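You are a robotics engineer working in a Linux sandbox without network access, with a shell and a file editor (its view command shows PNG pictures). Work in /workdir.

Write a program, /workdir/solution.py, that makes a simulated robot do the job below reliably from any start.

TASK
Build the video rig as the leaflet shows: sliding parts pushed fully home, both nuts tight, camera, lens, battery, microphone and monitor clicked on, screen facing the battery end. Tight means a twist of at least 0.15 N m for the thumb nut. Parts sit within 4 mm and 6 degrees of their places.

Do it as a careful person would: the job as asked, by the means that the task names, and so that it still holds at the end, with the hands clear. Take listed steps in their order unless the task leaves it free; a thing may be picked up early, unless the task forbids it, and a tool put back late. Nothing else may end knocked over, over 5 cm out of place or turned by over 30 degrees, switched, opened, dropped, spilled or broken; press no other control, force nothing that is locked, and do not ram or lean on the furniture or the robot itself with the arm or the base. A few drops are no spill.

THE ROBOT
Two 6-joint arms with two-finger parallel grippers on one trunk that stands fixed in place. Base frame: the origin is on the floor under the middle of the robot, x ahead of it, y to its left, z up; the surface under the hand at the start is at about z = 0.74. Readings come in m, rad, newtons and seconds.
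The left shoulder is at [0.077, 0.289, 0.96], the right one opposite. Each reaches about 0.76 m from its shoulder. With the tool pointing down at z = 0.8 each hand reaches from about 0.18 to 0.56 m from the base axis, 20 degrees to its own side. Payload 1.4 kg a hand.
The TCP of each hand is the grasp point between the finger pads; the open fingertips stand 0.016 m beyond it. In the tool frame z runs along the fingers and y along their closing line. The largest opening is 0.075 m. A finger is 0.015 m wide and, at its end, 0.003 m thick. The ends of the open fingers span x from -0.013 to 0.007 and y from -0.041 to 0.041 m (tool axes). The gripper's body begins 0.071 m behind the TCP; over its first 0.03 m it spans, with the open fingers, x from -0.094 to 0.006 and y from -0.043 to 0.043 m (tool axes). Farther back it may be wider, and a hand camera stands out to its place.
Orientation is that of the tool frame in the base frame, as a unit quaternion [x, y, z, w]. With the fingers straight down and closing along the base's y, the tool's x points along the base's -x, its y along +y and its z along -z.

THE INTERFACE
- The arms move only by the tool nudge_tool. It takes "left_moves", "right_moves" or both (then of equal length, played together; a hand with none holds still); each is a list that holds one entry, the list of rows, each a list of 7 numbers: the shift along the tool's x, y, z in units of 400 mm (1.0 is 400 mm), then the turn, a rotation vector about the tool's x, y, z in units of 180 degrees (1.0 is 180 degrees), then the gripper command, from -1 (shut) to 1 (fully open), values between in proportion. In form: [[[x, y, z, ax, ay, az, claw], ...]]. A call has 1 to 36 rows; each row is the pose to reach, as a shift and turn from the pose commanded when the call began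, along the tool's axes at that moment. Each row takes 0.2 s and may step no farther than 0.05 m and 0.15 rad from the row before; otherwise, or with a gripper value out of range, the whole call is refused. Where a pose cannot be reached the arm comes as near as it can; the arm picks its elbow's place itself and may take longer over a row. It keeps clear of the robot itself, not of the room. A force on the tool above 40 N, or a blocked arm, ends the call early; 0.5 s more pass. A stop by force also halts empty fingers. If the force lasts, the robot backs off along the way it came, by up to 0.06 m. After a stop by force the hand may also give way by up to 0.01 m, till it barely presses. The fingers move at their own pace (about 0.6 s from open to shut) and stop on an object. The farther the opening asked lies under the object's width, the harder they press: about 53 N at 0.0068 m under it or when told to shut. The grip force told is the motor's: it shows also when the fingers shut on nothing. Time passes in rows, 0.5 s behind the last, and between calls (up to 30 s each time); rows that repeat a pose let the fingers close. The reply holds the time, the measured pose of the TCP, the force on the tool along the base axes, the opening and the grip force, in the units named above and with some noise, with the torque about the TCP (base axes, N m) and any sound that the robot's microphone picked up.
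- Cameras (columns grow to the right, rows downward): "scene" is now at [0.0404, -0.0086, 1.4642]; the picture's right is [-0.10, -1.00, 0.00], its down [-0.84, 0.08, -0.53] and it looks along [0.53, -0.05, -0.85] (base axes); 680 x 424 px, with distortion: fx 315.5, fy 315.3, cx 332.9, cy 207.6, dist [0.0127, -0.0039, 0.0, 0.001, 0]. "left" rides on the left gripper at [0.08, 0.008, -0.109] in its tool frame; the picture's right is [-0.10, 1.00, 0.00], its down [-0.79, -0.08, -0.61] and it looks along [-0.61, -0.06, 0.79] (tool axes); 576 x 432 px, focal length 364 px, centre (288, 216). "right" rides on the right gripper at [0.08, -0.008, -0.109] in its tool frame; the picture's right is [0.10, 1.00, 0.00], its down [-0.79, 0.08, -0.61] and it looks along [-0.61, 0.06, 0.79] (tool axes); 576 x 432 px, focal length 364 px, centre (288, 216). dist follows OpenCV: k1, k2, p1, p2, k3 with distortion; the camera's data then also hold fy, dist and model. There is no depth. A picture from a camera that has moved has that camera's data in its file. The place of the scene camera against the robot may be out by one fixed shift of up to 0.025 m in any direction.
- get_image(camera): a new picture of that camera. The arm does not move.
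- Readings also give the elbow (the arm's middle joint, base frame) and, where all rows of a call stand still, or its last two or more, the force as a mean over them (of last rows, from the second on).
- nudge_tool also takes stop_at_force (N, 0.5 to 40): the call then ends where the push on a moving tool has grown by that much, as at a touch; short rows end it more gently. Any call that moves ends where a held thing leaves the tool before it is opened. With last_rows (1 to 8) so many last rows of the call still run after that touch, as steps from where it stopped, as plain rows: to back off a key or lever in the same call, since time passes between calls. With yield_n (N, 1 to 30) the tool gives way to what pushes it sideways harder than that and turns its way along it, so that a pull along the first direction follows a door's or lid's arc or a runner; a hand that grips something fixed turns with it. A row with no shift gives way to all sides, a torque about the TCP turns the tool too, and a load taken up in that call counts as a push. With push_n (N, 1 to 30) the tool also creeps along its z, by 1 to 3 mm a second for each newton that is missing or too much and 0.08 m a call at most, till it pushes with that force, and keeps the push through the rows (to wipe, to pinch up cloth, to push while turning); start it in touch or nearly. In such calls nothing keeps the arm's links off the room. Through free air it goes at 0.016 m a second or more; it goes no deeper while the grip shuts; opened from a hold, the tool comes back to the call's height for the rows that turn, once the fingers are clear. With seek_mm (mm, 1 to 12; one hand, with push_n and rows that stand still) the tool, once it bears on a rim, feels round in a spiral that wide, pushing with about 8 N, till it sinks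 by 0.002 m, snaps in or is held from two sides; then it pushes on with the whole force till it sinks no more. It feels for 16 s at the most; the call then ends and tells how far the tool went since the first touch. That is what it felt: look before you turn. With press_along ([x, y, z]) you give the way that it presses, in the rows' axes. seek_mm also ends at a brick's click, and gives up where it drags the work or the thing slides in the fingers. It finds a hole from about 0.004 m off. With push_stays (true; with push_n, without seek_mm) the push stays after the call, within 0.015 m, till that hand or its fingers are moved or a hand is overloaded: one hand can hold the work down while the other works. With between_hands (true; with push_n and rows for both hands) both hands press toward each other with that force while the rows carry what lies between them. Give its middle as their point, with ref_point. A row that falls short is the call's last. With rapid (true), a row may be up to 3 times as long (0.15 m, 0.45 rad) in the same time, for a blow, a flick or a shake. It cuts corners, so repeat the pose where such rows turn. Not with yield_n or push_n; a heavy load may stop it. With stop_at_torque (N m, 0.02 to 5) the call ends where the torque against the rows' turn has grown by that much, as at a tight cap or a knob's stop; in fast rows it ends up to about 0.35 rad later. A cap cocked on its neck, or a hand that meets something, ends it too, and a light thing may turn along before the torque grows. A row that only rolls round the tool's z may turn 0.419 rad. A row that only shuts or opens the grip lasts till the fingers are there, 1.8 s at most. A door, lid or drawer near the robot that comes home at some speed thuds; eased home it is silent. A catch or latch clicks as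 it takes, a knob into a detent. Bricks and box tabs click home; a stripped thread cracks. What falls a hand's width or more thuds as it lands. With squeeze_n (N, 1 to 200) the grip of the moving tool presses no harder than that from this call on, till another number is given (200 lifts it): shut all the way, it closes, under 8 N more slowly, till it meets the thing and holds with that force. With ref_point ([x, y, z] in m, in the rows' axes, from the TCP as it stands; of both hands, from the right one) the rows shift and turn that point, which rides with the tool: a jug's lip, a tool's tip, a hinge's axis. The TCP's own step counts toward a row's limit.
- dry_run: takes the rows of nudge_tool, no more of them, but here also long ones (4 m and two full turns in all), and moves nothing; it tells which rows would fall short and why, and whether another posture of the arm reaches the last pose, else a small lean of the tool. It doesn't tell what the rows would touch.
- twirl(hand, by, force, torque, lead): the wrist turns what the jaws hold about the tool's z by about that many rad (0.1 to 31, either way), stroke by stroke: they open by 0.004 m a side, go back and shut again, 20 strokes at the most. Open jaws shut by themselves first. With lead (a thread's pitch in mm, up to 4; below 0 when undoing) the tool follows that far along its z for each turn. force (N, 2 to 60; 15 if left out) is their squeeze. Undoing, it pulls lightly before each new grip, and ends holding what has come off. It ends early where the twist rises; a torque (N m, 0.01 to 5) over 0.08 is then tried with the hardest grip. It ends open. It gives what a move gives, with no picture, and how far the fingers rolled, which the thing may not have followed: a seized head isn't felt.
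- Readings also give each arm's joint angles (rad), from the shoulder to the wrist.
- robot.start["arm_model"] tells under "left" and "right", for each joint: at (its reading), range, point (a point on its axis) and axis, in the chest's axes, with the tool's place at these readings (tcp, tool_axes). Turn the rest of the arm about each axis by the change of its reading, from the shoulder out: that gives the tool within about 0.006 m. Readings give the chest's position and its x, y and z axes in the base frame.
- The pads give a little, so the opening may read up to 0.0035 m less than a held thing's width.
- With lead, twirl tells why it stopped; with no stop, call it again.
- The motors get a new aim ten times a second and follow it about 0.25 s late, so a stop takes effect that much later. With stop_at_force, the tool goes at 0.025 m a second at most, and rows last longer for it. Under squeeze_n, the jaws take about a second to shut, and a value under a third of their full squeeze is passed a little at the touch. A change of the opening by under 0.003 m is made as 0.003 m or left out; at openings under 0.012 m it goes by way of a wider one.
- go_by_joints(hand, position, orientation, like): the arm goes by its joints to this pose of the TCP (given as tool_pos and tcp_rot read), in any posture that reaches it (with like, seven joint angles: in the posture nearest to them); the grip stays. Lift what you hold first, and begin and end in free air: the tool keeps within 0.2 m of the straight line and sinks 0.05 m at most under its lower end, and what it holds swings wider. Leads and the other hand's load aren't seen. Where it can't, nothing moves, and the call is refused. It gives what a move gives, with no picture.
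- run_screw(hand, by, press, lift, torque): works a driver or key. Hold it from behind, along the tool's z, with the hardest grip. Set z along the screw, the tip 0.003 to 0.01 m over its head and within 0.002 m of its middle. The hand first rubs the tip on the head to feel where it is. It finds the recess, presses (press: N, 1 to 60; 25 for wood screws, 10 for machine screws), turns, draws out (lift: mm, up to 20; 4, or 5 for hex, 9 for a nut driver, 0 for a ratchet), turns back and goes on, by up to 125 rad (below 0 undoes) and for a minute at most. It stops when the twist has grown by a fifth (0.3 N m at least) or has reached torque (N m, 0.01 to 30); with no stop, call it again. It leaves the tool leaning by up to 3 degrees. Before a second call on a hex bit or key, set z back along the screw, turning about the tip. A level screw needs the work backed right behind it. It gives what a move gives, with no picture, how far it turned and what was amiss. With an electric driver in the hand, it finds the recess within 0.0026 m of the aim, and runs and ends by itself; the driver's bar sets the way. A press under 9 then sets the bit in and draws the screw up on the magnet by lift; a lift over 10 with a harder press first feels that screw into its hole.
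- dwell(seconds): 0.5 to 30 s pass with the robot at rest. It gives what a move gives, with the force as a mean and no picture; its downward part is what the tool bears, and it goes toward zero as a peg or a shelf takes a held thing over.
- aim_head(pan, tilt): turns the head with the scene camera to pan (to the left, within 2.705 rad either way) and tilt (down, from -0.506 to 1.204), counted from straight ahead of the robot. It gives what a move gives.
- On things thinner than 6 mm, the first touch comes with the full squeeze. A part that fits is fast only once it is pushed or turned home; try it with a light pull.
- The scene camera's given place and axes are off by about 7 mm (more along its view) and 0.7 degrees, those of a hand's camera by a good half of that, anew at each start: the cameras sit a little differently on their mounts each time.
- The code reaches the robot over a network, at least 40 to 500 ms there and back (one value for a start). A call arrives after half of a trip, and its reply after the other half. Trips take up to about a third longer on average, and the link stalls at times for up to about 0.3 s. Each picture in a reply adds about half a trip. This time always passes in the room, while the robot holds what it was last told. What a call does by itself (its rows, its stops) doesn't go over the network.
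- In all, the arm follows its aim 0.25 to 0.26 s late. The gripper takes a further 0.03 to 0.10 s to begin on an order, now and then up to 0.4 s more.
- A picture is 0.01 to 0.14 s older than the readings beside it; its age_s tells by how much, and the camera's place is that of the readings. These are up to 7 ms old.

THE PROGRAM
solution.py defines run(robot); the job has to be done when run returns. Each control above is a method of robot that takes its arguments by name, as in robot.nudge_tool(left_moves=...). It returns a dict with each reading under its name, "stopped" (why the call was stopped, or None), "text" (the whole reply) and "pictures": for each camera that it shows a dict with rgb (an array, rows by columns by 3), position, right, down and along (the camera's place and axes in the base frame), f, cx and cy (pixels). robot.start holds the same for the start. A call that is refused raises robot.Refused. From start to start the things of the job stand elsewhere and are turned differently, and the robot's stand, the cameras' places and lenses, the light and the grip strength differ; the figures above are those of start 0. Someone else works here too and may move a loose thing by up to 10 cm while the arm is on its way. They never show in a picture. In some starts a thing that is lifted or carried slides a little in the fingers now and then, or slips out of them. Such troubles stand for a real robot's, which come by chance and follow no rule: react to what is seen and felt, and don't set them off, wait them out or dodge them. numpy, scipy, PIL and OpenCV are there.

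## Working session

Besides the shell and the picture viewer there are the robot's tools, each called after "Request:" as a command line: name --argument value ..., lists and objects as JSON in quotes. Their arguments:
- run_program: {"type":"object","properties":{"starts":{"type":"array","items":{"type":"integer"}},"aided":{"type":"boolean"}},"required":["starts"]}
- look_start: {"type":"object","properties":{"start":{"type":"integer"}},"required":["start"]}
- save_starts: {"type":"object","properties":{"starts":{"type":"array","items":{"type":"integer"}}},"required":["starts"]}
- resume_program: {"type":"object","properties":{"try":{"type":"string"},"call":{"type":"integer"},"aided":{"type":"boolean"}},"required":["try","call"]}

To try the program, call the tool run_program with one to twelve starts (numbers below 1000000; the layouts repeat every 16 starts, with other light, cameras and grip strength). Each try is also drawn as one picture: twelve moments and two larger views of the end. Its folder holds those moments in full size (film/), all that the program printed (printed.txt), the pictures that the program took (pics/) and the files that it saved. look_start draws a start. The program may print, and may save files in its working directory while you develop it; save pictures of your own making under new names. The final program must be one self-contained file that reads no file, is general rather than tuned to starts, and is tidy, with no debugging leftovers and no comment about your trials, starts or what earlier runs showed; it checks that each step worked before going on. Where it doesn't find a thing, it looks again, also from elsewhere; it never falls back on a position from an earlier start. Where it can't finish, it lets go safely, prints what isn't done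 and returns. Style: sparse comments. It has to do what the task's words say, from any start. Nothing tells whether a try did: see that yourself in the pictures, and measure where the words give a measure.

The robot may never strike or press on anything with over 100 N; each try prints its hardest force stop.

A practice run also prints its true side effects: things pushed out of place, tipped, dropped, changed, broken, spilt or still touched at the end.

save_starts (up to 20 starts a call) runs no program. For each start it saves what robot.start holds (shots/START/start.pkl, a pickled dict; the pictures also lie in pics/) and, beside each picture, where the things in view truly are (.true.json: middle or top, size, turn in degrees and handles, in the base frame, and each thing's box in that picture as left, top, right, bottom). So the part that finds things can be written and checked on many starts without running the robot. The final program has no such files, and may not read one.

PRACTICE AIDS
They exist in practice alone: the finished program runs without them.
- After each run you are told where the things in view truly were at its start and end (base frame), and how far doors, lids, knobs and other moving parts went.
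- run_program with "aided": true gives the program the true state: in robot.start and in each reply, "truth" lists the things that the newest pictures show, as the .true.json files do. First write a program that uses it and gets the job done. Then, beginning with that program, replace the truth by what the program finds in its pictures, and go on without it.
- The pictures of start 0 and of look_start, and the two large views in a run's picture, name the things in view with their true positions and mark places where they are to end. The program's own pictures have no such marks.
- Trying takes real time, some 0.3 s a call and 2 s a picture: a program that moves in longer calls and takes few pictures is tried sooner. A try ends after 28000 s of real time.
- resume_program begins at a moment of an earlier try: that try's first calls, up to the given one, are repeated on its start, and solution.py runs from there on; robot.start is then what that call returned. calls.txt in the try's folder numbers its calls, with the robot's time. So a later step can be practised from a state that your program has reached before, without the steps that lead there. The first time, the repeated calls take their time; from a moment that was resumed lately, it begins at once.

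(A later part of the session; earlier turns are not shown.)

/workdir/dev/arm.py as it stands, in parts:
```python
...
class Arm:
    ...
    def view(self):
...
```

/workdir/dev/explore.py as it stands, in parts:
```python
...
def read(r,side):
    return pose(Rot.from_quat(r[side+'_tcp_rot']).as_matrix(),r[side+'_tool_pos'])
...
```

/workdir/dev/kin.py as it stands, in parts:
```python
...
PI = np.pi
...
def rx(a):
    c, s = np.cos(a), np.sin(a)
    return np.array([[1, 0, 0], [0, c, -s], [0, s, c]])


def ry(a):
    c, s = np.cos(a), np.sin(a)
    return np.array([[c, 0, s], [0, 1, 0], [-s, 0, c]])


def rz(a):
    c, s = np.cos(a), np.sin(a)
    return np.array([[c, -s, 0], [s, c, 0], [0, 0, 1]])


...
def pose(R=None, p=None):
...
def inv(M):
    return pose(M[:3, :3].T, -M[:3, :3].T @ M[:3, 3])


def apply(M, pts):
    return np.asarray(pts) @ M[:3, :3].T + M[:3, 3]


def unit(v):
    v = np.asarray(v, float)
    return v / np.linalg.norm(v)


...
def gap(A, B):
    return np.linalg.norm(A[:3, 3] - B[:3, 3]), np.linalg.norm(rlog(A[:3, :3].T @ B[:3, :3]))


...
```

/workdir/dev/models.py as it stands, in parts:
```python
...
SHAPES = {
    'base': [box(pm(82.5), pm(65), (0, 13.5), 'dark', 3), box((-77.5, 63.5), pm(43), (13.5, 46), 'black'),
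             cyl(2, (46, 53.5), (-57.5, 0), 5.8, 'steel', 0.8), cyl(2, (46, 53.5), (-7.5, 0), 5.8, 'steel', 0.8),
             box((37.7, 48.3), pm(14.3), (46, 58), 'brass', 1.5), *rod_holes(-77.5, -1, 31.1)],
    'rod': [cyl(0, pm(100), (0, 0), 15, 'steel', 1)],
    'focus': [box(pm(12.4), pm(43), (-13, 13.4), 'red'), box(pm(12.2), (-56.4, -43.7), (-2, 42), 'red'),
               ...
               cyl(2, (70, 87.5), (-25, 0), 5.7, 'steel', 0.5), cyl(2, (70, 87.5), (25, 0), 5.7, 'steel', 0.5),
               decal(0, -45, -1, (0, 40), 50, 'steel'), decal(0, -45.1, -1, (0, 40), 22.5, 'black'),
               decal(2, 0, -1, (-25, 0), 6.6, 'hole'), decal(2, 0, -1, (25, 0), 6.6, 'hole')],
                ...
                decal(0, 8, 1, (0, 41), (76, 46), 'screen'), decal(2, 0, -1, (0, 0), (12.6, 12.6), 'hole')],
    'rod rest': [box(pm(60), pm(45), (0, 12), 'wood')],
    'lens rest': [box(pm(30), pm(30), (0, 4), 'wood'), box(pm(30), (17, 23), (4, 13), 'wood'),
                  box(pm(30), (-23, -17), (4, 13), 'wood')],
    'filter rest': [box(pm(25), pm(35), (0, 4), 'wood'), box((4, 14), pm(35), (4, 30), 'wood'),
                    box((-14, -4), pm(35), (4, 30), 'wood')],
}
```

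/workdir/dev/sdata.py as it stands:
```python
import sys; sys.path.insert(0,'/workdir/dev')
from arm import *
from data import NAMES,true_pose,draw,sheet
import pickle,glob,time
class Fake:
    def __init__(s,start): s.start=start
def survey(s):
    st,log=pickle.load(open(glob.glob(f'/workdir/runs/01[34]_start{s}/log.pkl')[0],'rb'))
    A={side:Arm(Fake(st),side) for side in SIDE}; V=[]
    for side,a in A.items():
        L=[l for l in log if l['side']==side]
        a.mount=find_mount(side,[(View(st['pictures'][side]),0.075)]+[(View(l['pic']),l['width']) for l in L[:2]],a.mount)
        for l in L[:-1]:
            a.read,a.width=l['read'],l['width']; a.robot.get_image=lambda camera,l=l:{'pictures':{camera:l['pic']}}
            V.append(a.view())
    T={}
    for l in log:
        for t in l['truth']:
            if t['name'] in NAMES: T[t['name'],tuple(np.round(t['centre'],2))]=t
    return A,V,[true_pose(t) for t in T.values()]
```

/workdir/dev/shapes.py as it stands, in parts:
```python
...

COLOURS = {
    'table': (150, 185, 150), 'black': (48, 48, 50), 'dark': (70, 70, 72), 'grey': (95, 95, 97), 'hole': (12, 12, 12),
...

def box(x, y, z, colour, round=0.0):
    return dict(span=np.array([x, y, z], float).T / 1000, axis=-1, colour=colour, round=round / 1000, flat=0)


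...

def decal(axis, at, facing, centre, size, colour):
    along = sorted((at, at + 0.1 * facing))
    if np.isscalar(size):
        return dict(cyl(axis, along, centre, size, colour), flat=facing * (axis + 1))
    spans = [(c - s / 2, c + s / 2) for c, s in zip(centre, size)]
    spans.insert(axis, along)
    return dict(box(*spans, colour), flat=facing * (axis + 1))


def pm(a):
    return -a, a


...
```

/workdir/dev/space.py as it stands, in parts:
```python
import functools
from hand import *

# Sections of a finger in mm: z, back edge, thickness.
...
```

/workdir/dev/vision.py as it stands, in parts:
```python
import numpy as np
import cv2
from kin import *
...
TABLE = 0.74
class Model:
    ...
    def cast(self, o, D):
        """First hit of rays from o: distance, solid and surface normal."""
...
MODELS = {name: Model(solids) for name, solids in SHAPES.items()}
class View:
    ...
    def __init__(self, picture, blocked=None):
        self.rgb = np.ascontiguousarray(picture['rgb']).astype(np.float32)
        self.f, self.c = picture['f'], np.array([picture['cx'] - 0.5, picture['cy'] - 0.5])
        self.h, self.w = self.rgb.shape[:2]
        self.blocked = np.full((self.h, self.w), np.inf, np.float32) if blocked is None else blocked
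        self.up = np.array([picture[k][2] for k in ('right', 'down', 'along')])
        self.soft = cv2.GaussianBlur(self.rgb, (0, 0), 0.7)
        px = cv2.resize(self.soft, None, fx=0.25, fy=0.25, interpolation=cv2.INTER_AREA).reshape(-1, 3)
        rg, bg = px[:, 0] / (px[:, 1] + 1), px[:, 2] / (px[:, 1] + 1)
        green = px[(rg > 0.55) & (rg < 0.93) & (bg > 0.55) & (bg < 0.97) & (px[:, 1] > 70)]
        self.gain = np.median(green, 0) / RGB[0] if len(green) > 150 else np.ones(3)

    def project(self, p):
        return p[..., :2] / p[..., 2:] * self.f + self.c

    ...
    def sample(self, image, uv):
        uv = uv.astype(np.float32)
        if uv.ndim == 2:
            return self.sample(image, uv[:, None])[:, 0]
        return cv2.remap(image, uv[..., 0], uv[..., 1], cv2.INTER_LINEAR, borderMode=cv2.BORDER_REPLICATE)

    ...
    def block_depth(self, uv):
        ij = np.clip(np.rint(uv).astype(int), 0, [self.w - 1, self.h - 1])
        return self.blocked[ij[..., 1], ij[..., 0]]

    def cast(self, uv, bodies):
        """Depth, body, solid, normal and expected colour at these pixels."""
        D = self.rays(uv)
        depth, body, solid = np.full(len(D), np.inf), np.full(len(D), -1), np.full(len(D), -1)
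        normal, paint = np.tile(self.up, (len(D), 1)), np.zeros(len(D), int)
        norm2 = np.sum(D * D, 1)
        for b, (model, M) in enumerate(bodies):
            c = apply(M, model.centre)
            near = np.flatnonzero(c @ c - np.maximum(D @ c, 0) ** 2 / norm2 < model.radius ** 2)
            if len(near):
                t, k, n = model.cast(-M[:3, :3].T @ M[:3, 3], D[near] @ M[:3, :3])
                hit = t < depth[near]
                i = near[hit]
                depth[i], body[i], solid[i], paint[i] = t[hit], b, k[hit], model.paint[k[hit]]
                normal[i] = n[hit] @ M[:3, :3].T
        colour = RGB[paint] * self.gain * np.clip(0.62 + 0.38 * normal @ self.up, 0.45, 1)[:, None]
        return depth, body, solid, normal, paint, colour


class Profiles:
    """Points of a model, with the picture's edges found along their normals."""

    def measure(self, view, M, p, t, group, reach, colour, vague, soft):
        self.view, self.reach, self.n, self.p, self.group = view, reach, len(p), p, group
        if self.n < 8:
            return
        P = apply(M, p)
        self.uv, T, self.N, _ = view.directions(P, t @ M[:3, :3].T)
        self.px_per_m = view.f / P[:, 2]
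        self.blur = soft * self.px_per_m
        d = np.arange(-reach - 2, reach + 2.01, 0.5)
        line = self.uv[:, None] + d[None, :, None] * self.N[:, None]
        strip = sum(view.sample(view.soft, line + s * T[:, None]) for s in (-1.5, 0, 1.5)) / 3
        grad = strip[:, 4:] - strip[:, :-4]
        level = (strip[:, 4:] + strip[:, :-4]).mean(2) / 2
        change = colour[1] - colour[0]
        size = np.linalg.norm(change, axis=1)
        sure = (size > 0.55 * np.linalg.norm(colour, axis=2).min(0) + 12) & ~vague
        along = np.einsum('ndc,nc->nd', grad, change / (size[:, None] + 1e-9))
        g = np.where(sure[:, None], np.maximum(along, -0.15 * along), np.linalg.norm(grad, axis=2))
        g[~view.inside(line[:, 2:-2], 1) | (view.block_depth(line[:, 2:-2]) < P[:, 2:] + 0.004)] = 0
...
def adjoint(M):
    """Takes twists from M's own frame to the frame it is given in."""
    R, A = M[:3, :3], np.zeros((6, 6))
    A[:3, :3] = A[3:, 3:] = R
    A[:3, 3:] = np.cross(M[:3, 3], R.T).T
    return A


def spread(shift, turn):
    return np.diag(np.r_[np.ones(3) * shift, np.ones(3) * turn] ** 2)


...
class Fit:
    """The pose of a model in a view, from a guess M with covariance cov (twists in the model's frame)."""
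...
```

```bash
cd /workdir && export OMP_NUM_THREADS=1 && python3 - <<'E'
s=open('dev/shapes.py').read()
a=s.index('COLOURS = {'); b=s.index('def box(')
s=s[:a]+'''CLASSES = ('table', 'dark', 'light', 'red', 'orange', 'yellow', 'wood', 'blue', 'screen', 'other', 'unseen')
# Each paint's colour when lit from above, and the classes that its pixels may fall in.
COLOURS = {
    'table': ((150, 185, 150), 'table'), 'black': ((66, 68, 66), 'dark'), 'dark': ((95, 98, 95), 'dark'),
    'grey': ((115, 118, 115), 'dark'), 'hole': ((25, 27, 25), 'dark'), 'glass': ((55, 80, 80), 'dark'),
    'steel': ((170, 178, 172), 'dark light'), 'white': ((245, 250, 246), 'light'),
    'brass': ((215, 195, 75), 'yellow wood orange'), 'yellow': ((250, 238, 78), 'yellow'),
    'red': ((225, 68, 50), 'red'), 'dark red': ((100, 20, 14), 'red orange dark'),
    'orange': ((255, 162, 88), 'orange'), 'blue': ((85, 135, 205), 'blue'), 'wood': ((212, 188, 128), 'wood'),
    'screen': ((145, 192, 215), 'screen light'), 'tint': ((80, 95, 75), 'dark wood other'),
    'open': ((200, 240, 200), ' '.join(CLASSES))}
PAINT = list(COLOURS)
RGB = np.array([COLOURS[c][0] for c in PAINT], float)
AGREES = np.array([[k in COLOURS[c][1].split() for k in CLASSES] for c in PAINT], np.float32)
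AGREES[:, -1] = 0.6


'''+s[b:]
s+='''

def at(solids, x=0, y=0, z=0):
    return [dict(s, span=s['span'] + np.array([x, y, z]) / 1000) for s in solids]
'''
s=s.replace("def decal(axis, at, facing","def decal(axis, level, facing").replace("sorted((at, at + 0.1 * facing))","sorted((level, level + 0.1 * facing))")
open('dev/shapes.py','w').write(s)
s=open('dev/models.py').read()
s=s.replace("decal(0, -45, -1, (0, 40), 50, 'steel'), decal(0, -45.1, -1, (0, 40), 22.5, 'black')","decal(0, -45, -1, (0, 40), 50, 'white'), decal(0, -45.1, -1, (0, 40), 22.5, 'grey')")
s=s.replace("[box(pm(60), pm(45), (0, 12), 'wood')]","[box(pm(60), pm(45), (0, 11.6), 'wood')]")
s=s.replace("""[box(pm(25), pm(35), (0, 4), 'wood'), box((4, 14), pm(35), (4, 30), 'wood'),
                    box((-14, -4), pm(35), (4, 30), 'wood')]""","""[box(pm(25), pm(35), (0, 4.3), 'wood'), box((4.3, 14), pm(35), (4.3, 29.7), 'wood'),
                    box((-14, -4.3), pm(35), (4.3, 29.7), 'wood')]""")
s+='''# What lies on each rest to begin with, and where on it, in mm.
CRADLED = {'rod rest': [('rod', (0, 25, 19.1)), ('rod', (0, -25, 19.1))], 'lens rest': [('lens', (35.5, 0, 30))],
           'filter rest': [('filter', (0, 0, 4.4))]}
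for rest, parts in CRADLED.items():
    SHAPES['full ' + rest] = sum((at(SHAPES[name], *place) for name, place in parts), SHAPES[rest])
'''
open('dev/models.py','w').write(s)
s=open('dev/vision.py').read()
a=s.index("    def cast(self, uv, bodies):"); b=s.index("class Profiles")
s=s[:a]+'''    def cast(self, uv, bodies):
        """Depth, body, solid, normal, paint and expected colour at these pixels."""
        depth, body, solid, normal, paint = cast_rays(self.rays(uv), bodies)
        normal[body < 0] = self.up
        colour = RGB[paint] * self.gain * np.clip(0.55 + 0.45 * normal @ self.up, 0.4, 1)[:, None]
        return depth, body, solid, normal, paint, colour

    @functools.cached_property
    def classes(self):
        c = np.log(self.soft / self.gain + 8)
        light, r, b = c[..., 1], c[..., 0] - c[..., 1], c[..., 2] - c[..., 1]
        neutral = (np.abs(r + 0.1) < 0.26) & (np.abs(b + 0.12) < 0.2)
        rules = {'unseen': self.blocked < 1, 'red': r > 0.72, 'orange': (r > 0.23) & (b < -0.25),
                 'yellow': (b < -0.65) & (light > 4.6), 'blue': b > 0.26, 'screen': (b > 0.02) & (r < -0.12),
                 'table': (np.hypot(r + 0.2, b + 0.21) < 0.09) & (light > 4.5),
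                 'wood': (r > 0) & (b < -0.2) & (light > 4.2),
                 'dark': neutral & (light < 5.05), 'light': neutral}
        return np.select(list(rules.values()), [CLASSES.index(k) for k in rules], CLASSES.index('other'))

    def class_at(self, uv):
        ij = np.clip(np.rint(uv).astype(int), 0, [self.w - 1, self.h - 1])
        return np.where(self.inside(uv, -0.5), self.classes[ij[..., 1], ij[..., 0]], len(CLASSES) - 1)


def cast_rays(D, bodies):
    depth, body, solid = np.full(len(D), np.inf), np.full(len(D), -1), np.full(len(D), -1)
    normal, paint, norm2 = np.zeros((len(D), 3)), np.zeros(len(D), int), np.sum(D * D, 1)
    for b, (model, M) in enumerate(bodies):
        c = apply(M, model.centre)
        near = np.flatnonzero(c @ c - np.maximum(D @ c, 0) ** 2 / norm2 < model.radius ** 2)
        if len(near):
            t, k, n = model.cast(-M[:3, :3].T @ M[:3, 3], D[near] @ M[:3, :3])
            hit = t < depth[near]
            i = near[hit]
            depth[i], body[i], solid[i], paint[i] = t[hit], b, k[hit], model.paint[k[hit]]
            normal[i] = n[hit] @ M[:3, :3].T
    return depth, body, solid, normal, paint


'''+s[b:]
s=s.replace("import numpy as np\nimport cv2","import functools\nimport numpy as np\nimport cv2")
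s=s.replace("np.array([picture[k][2] for k in ('right', 'down', 'along')])","np.array([picture[k][2] for k in ('right', 'down', 'along')])")
s=s.replace("""(rg > 0.55) & (rg < 0.93) & (bg > 0.55) & (bg < 0.97) & (px[:, 1] > 70)]""","""(rg > 0.55) & (rg < 0.97) & (bg > 0.55) & (bg < 0.97) & (rg + bg < 1.76) & (px[:, 1] > 90)]""")
open('dev/vision.py','w').write(s)
E
cat > dev/detect.py <<'E'
from space import *


def stance(name, R=np.eye(3)):
    """The pose of a part that lies turned by R, with its middle over the origin and the table at z = 0."""
    model = MODELS[name]
    return pose(R, -np.r_[(R @ model.centre)[:2], (model.skin @ R[2]).min()])


def on_table(x, y, yaw):
    return pose(rz(yaw), (x, y, TABLE))


QUARTER = PI / 2
# The ways in which each thing can lie: the usual ones, and those after a fall.
USUAL = {name: [np.eye(3)] for name in SHAPES}
USUAL.update(camera=[np.eye(3), rx(QUARTER), rx(-QUARTER)], battery=[np.eye(3), ry(QUARTER)],
             mic=[np.eye(3), rx(1.6), rx(-1.6)], monitor=[np.eye(3), ry(-1.69)], filter=[ry(QUARTER)])
FALLEN = {'focus': [ry(1.3), ry(-1.3)], 'matte': [ry(QUARTER), ry(-QUARTER)], 'lens': [ry(-QUARTER)],
          'camera': [ry(QUARTER), ry(-QUARTER)], 'battery': [rx(QUARTER), rx(PI)], 'monitor': [ry(1.69)],
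          'nut': [rx(PI), ry(QUARTER)]}
STANCES = {name: [stance(name, R) for R in USUAL[name] + FALLEN.get(name, [])] for name in SHAPES}
ANCHOR = {'focus': 'red', 'nut': 'red', 'battery': 'orange', 'plate': 'light', 'mic': 'yellow', 'rod': 'light',
          'monitor': 'dark', 'filter': 'blue', 'full filter rest': 'blue', 'full rod rest': 'wood',
          'rod rest': 'wood', 'lens rest': 'wood', 'filter rest': 'wood'}
CELLS, SHIFTS, YAWS = 28, 9, 24


def billboard(n, cell):
    u = (np.arange(n) - (n - 1) / 2) * cell
    return np.stack([*np.meshgrid(u, u), np.ones((n, n))], -1)


def facing(direction):
    right = unit(np.cross(direction, Z) + 1e-9 * Y)
    return np.column_stack([right, np.cross(unit(direction), right), unit(direction)])


def rim(mask):
    return (cv2.dilate(mask.astype(np.uint8), np.ones((5, 5), np.uint8)[1:-1, 1:-1]) > 0) & ~mask


@functools.cache
def templates(name, k, elevation):
    """For each yaw, the weights with which the classes of a patch of pixels speak for the part."""
    model, S, distance = MODELS[name], STANCES[name][k], 0.45
    R = facing(np.array([np.cos(elevation), 0, -np.sin(elevation)]))
    eye = inv(pose(R, apply(S, model.centre) - distance * R[:, 2]))
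    rays = billboard(CELLS, 2.3 * model.radius / CELLS / distance).reshape(-1, 3)
    out = []
    for yaw in np.arange(YAWS) * 2 * PI / YAWS:
        _, body, _, _, paint = cast_rays(rays, [(model, eye @ pose(rz(yaw)) @ S)])
        mask = body >= 0
        ring = rim(mask.reshape(CELLS, CELLS)).ravel()
        out.append(AGREES[paint] * (0.6 * mask / mask.sum() + 0.4 * ring / ring.sum())[:, None])
    return np.array(out, np.float32).reshape(YAWS, -1)


def on_level(view, rays, z):
    """Where rays, given in the base frame, meet this height."""
    eye = view.pose[:3, 3]
    return eye + rays * ((z - eye[2]) / np.minimum(rays[..., 2:], -1e-3))


def seeds(view, name):
    """Places where the picture has much of the thing's colour."""
    small = view.classes[1::3, 1::3]
    table = np.argwhere(cv2.erode((small == 0).astype(np.uint8), np.ones((3, 3), np.uint8)))[:, ::-1]
    if len(table) < 50:
        return []
    hull = cv2.fillConvexPoly(np.zeros(small.shape, np.uint8), cv2.convexHull(table.astype(np.int32)), 1)
    mask = (small == CLASSES.index(ANCHOR.get(name, 'dark'))) & (cv2.dilate(hull, np.ones((7, 7), np.uint8)) > 0)
    if name == 'monitor':
        mask |= small == CLASSES.index('screen')
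    sigma = 0.4 * MODELS[name].radius * view.f / 3 / (1.15 * (view.pose[2, 3] - TABLE))
    density = cv2.GaussianBlur(mask.astype(np.float32), (0, 0), sigma)
    v, u = np.nonzero((density >= cv2.dilate(density, np.ones((5, 5), np.uint8))) & (density > 0.05))
    order = np.argsort(-density[v, u])
    places = on_level(view, view.rays(np.column_stack([u, v])[order] * 3.0 + 1) @ view.pose[:3, :3].T, TABLE + 0.02)
    return [p for p in places if 0.1 < p[0] < 0.82 and abs(p[1]) < 0.8 and
            np.linalg.norm(p - view.pose[:3, 3]) < 0.68][:8]


def rough_poses(view, name, stances):
    """The best template matches of a thing in a view: score, stance and place on the table."""
    model, found = MODELS[name], []
    for seed in seeds(view, name):
        d = seed - view.pose[:3, 3]
        R = facing(d)
        rays = billboard(CELLS + 2 * SHIFTS, 2.3 * model.radius / CELLS / np.linalg.norm(d)) @ R.T
        patch = view.class_at(view.project(rays @ view.pose[:3, :3]))
        onehot = np.eye(len(CLASSES), dtype=np.float32)[patch]
        windows = np.lib.stride_tricks.sliding_window_view(onehot, (CELLS, CELLS, len(CLASSES)))
        windows = windows.reshape((2 * SHIFTS + 1) ** 2, -1)
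        for k in stances:
            score = windows @ templates(name, k, round(np.arcsin(-R[2, 2]) * 5) / 5).T
            best = score.max(0)
            for j in np.flatnonzero((best >= np.roll(best, 1)) & (best > np.roll(best, -1)) & (best > 0.68)):
                row, col = np.array(divmod(score[:, j].argmax(), 2 * SHIFTS + 1)) + CELLS // 2
                ray = rays[row - 1:row + 1, col - 1:col + 1].mean((0, 1))
                p = on_level(view, ray, TABLE + apply(STANCES[name][k], model.centre)[2])
                found.append((best[j], k, on_table(p[0], p[1], np.arctan2(d[1], d[0]) + j * 2 * PI / YAWS)))
    found.sort(key=lambda f: -f[0])
    return [f for f in found[:8 if name == 'nut' else 4] if f[0] > found[0][0] - 0.15]


def patch_of(view, model, M, n=44):
    c = apply(M, model.centre)
    R = facing(c[[2, 0, 1]])[[1, 2, 0]]
    rays = billboard(n, 2.5 * model.radius / n / max(np.linalg.norm(c), 1.3 * model.radius)).reshape(-1, 3) @ R.T
    rays[:, 2] = np.maximum(rays[:, 2], 1e-3)
    return view.project(rays)


def agreement(view, model, M, others=()):
    """How much of a part shows at pose M, how well its colours agree, and how much of its rim is as expected."""
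    uv = patch_of(view, model, M)
    depth, body, _, _, paint, _ = view.cast(uv, [(model, M), *others])
    whole = np.isfinite(cast_rays(view.rays(uv), [(model, M)])[0])
    seen = view.class_at(uv)
    good, shown = AGREES[paint, seen], seen < len(CLASSES) - 1
    inside, ring = shown & (body == 0), shown & rim(whole.reshape(44, 44)).ravel()
    return inside.sum() / max(whole.sum(), 1), good[inside].sum() / max(inside.sum(), 1), \\
        good[ring].sum() / max(ring.sum(), 1)


def preference(view, model, A, B, others=()):
    """How much better the colours agree with pose B than with A, where the two differ in paint."""
    uv = patch_of(view, model, A, 70)
    uv = uv[view.inside(uv)]
    if not len(uv):
        return 0.0
    a, b = (view.cast(uv, [(model, M), *others]) for M in (A, B))
    i = np.flatnonzero((a[1] == 0) & (b[1] == 0) & (a[4] != b[4]) & (view.block_depth(uv) > a[0]))
    if not len(i):
        return 0.0
    seen = np.log(view.sample(view.soft, uv[i]) + 8)
    off = [np.minimum(np.abs(seen - np.log(r[5][i] + 8)).mean(1), 0.8) for r in (a, b)]
    return np.sum(off[0] - off[1]) / np.sum(a[1] == 0)
E
sed -i 's/\\\\$/\\/' dev/detect.py
cat > dev/dettest.py <<'E'
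from sdata import *
from detect import *
KINDS=['base','full rod rest','full lens rest','full filter rest','focus','matte','plate','camera','battery','nut','mic','monitor']
def prior(M,P):
    A=adjoint(inv(M)); B=adjoint(inv(M)@P); return A@spread(0.006,0.035)@A.T+B@np.diag([1e-5,1e-5,0,0,0,0.02])@B.T
rows=[]
for s in map(int,sys.argv[1:]):
    A,V,T=survey(s); t0=time.time(); n=0
    for i,v in enumerate(V):
        C=inv(v.pose)
        for name in KINDS:
            for sc,k,P in rough_poses(v,name,range(len(USUAL[name]))):
                M=C@P@STANCES[name][k]; f=Fit(v,MODELS[name],M,prior(M,C@P)); ag=agreement(v,MODELS[name],f.M); n+=1
                W=v.pose@f.M; tn={'full lens rest':'lens','full filter rest':'filter','full rod rest':'rod rest'}.get(name,name)
                e=min((np.linalg.norm((apply(W,MODELS[name].centre)-apply(Mt,MODELS[tn].centre))[:2]),gap(W,Mt)[1]) for nn,Mt in T if nn==tn)
                rows.append((s,i,name,k,sc,f.score,f.n,*ag,*e))
    print(s,n,time.time()-t0)
pickle.dump(rows,open('tmp/det.pkl','wb'))
for name in KINDS:
    R=[r for r in rows if r[2]==name and r[7]>0.5]
    q=lambda r:r[5]*r[8]*(0.5+0.5*r[9])
    print(name)
    for s in map(int,sys.argv[1:]):
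        print('  ',s,' '.join(f"{q(r):.2f}{'' if r[10]<0.04 and (r[11]<0.3 or name in('nut','full rod rest','full filter rest')) else 'f' if r[10]<0.04 else 'X'}" for r in sorted([r for r in R if r[0]==s],key=q,reverse=True)[:12]))
E
python3 dev/dettest.py 16 17 22
```

```text
16 326 28.63604497909546
17 345 30.40055227279663
22 290 26.091832160949707
base
   16 0.76 0.75 0.71 0.58f 0.58 0.52f 0.48 0.36f 0.20f 0.19X 0.17X 0.17X
   17 0.81 0.72 0.70 0.67 0.55f 0.53f 0.44f 0.43f 0.25X 0.25f 0.21X 0.21X
   22 0.82 0.78 0.77 0.77f 0.75 0.61 0.53f 0.49f 0.46f 0.37f 0.36f 0.23X
full rod rest
   16 0.64 0.63 0.61 0.61 0.59 0.59 0.49 0.20X
   17 0.72 0.72 0.65 0.64 0.64 0.64 0.62 0.62 0.62 0.62
   22 0.65 0.65 0.62 0.62 0.59 0.58 0.58 0.58
full lens rest
   16 0.56 0.50 0.50 0.40 0.25f 0.25X 0.25f 0.24X 0.24f 0.20f 0.20X 0.18X
   17 0.56 0.54 0.53 0.44 0.43 0.32f 0.32f 0.28X 0.26f 0.25X 0.23X 0.22f
   22 0.71 0.63 0.47 0.39 0.37f 0.37f 0.29f 0.24f 0.20X 0.20X 0.19X 0.16X
full filter rest
   16 0.54 0.54 0.47 0.47 0.46 0.46 0.36 0.35
   17 0.72 0.72 0.64 0.64 0.57 0.56
   22 0.70 0.70 0.64 0.64 0.60 0.60 0.52 0.51 0.37 0.37
focus
   16 0.46 0.43
   17 0.63 0.57 0.56 0.15f
   22 0.56 0.55 0.52 0.46
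matte
   16 0.54 0.46 0.43 0.43X 0.28X 0.28f 0.25f 0.21X 0.20X 0.20X 0.17X 0.16X
   17 0.80 0.63 0.62X 0.33X 0.32X 0.28X 0.27f 0.25X 0.23X 0.22X 0.22X 0.21X
   22 0.78 0.72 0.34f 0.30X 0.29f 0.25X 0.20X 0.19X 0.19X 0.18X 0.17X 0.17X
plate
   16 0.73 0.72 0.56 0.36f 0.29f 0.18X
   17 0.74 0.71 0.68 0.63 0.62 0.37X 0.32X 0.25X
   22 0.82 0.76 0.71 0.49X 0.43f 0.34X 0.32X
camera
   16 0.69 0.58 0.52f 0.50 0.47X 0.45f 0.44X 0.41f 0.37X 0.37f 0.36X 0.35X
   17 0.66 0.66f 0.63 0.59 0.57f 0.53 0.52f 0.46X 0.44X 0.43f 0.38f 0.38f
   22 0.73 0.72 0.71 0.65f 0.60f 0.60 0.53f 0.52f 0.47f 0.43X 0.43X 0.41f
battery
   16 0.43 0.42 0.38f 0.33f 0.30f 0.26f 0.22f 0.21f 0.16f 0.16f
   17 0.61f 0.57f 0.57f 0.54f 0.53 0.53 0.37 0.27f 0.27f 0.27f 0.27f 0.26f
   22 0.54 0.43 0.40f 0.39f 0.39f 0.37f 0.37f 0.32f
nut
   16 
   17 
   22 
mic
   16 0.60 0.58f 0.48 0.45 0.43f 0.28f 0.27f
   17 0.54 0.45 0.42 0.42 0.40f 0.38f 0.37f 0.35 0.26f 0.25f 0.22f 0.19f
   22 0.59 0.59 0.56f 0.55 0.48 0.41f 0.38f 0.31f 0.28f 0.24f 0.22X
monitor
   16 0.70 0.69 0.65 0.48 0.42X 0.38f 0.34X 0.33X 0.32X 0.29f 0.27X 0.26X
   17 0.61 0.54 0.53 0.44X 0.43X 0.41 0.40X 0.36 0.34X 0.33X 0.27X 0.26X
   22 0.74 0.65 0.54 0.53 0.40f 0.38f 0.36X 0.34X 0.34X 0.33X 0.30X 0.27f
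```

```bash
cd /workdir && ls -la . dev runs | head -100 && wc -l dev/*.py
```

```text
.:
total 40
drwxr-xr-x  8 agent agent 4096 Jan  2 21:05 .
drwxr-xr-x 22 root  root  4096 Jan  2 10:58 ..
drwxr-xr-x  3 agent agent 4096 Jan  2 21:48 dev
drwxr-xr-x  2 agent agent 4096 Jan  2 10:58 pics
drwxr-xr-x 22 agent agent 4096 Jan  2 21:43 runs
drwxr-xr-x 18 agent agent 4096 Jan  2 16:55 shots
-rw-r--r--  1 agent agent 1006 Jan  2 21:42 solution.py
drwxr-xr-x  3 agent agent 4096 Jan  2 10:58 start0
drwxr-xr-x  2 agent agent 4096 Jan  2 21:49 tmp

dev:
total 128
drwxr-xr-x 3 agent agent  4096 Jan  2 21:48 .
drwxr-xr-x 8 agent agent  4096 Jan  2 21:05 ..
drwxr-xr-x 2 agent agent  4096 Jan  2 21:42 __pycache__
-rw-r--r-- 1 agent agent  6084 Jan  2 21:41 arm.py
-rw-r--r-- 1 agent agent  1523 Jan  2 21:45 colstat.py
-rw-r--r-- 1 agent agent  1400 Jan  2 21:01 crops.py
-rw-r--r-- 1 agent agent  2770 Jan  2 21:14 data.py
-rw-r--r-- 1 agent agent  6876 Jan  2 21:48 detect.py
-rw-r--r-- 1 agent agent  1453 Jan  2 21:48 dettest.py
-rw-r--r-- 1 agent agent  3863 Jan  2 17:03 explore.py
-rw-r--r-- 1 agent agent  4007 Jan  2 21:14 geom.py
-rw-r--r-- 1 agent agent  4227 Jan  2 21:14 hand.py
-rw-r--r-- 1 agent agent  1039 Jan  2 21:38 handview.py
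-rw-r--r-- 1 agent agent  4315 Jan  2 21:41 kin.py
-rw-r--r-- 1 agent agent  2397 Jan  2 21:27 kinfit.py
-rw-r--r-- 1 agent agent   700 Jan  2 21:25 kinfit0.py
-rw-r--r-- 1 agent agent  3919 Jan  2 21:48 models.py
-rw-r--r-- 1 agent agent   718 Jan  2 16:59 mont.py
-rw-r--r-- 1 agent agent  1850 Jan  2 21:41 pickviews.py
-rw-r--r-- 1 agent agent   902 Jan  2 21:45 sdata.py
-rw-r--r-- 1 agent agent  2147 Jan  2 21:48 shapes.py
-rw-r--r-- 1 agent agent  2249 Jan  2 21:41 space.py
-rw-r--r-- 1 agent agent  1225 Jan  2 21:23 topview.py
-rw-r--r-- 1 agent agent 18424 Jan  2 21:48 vision.py

runs:
total 88
drwxr-xr-x 22 agent agent 4096 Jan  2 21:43 .
drwxr-xr-x  8 agent agent 4096 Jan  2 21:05 ..
drwxr-xr-x  3 agent agent 4096 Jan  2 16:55 002_start1
drwxr-xr-x  4 agent agent 4096 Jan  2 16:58 003_start1
drwxr-xr-x  4 agent agent 4096 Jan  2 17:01 004_start1
drwxr-xr-x  4 agent agent 4096 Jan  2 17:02 005_start1
drwxr-xr-x  4 agent agent 4096 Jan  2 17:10 006_start1
drwxr-xr-x  4 agent agent 4096 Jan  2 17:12 006_start12
drwxr-xr-x  4 agent agent 4096 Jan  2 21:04 007_start5
drwxr-xr-x  4 agent agent 4096 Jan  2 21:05 008_start5
drwxr-xr-x  4 agent agent 4096 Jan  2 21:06 009_start5
drwxr-xr-x  4 agent agent 4096 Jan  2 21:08 010_start5
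drwxr-xr-x  4 agent agent 4096 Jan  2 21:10 011_start5
drwxr-xr-x  4 agent agent 4096 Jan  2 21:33 012_start4
drwxr-xr-x  4 agent agent 4096 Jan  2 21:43 013_start16
drwxr-xr-x  4 agent agent 4096 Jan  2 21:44 013_start17
drwxr-xr-x  4 agent agent 4096 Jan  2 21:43 013_start18
drwxr-xr-x  4 agent agent 4096 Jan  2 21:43 013_start19
drwxr-xr-x  4 agent agent 4096 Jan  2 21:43 013_start20
drwxr-xr-x  4 agent agent 4096 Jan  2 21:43 013_start21
drwxr-xr-x  4 agent agent 4096 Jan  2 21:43 013_start22
drwxr-xr-x  4 agent agent 4096 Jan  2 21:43 013_start23
  145 dev/arm.py
   27 dev/colstat.py
   27 dev/crops.py
   49 dev/data.py
  139 dev/detect.py
   24 dev/dettest.py
   69 dev/explore.py
   57 dev/geom.py
   79 dev/hand.py
   16 dev/handview.py
  145 dev/kin.py
   37 dev/kinfit.py
   12 dev/kinfit0.py
   47 dev/models.py
   16 dev/mont.py
   30 dev/pickviews.py
   20 dev/sdata.py
   49 dev/shapes.py
   55 dev/space.py
   21 dev/topview.py
  369 dev/vision.py
 1433 total
```

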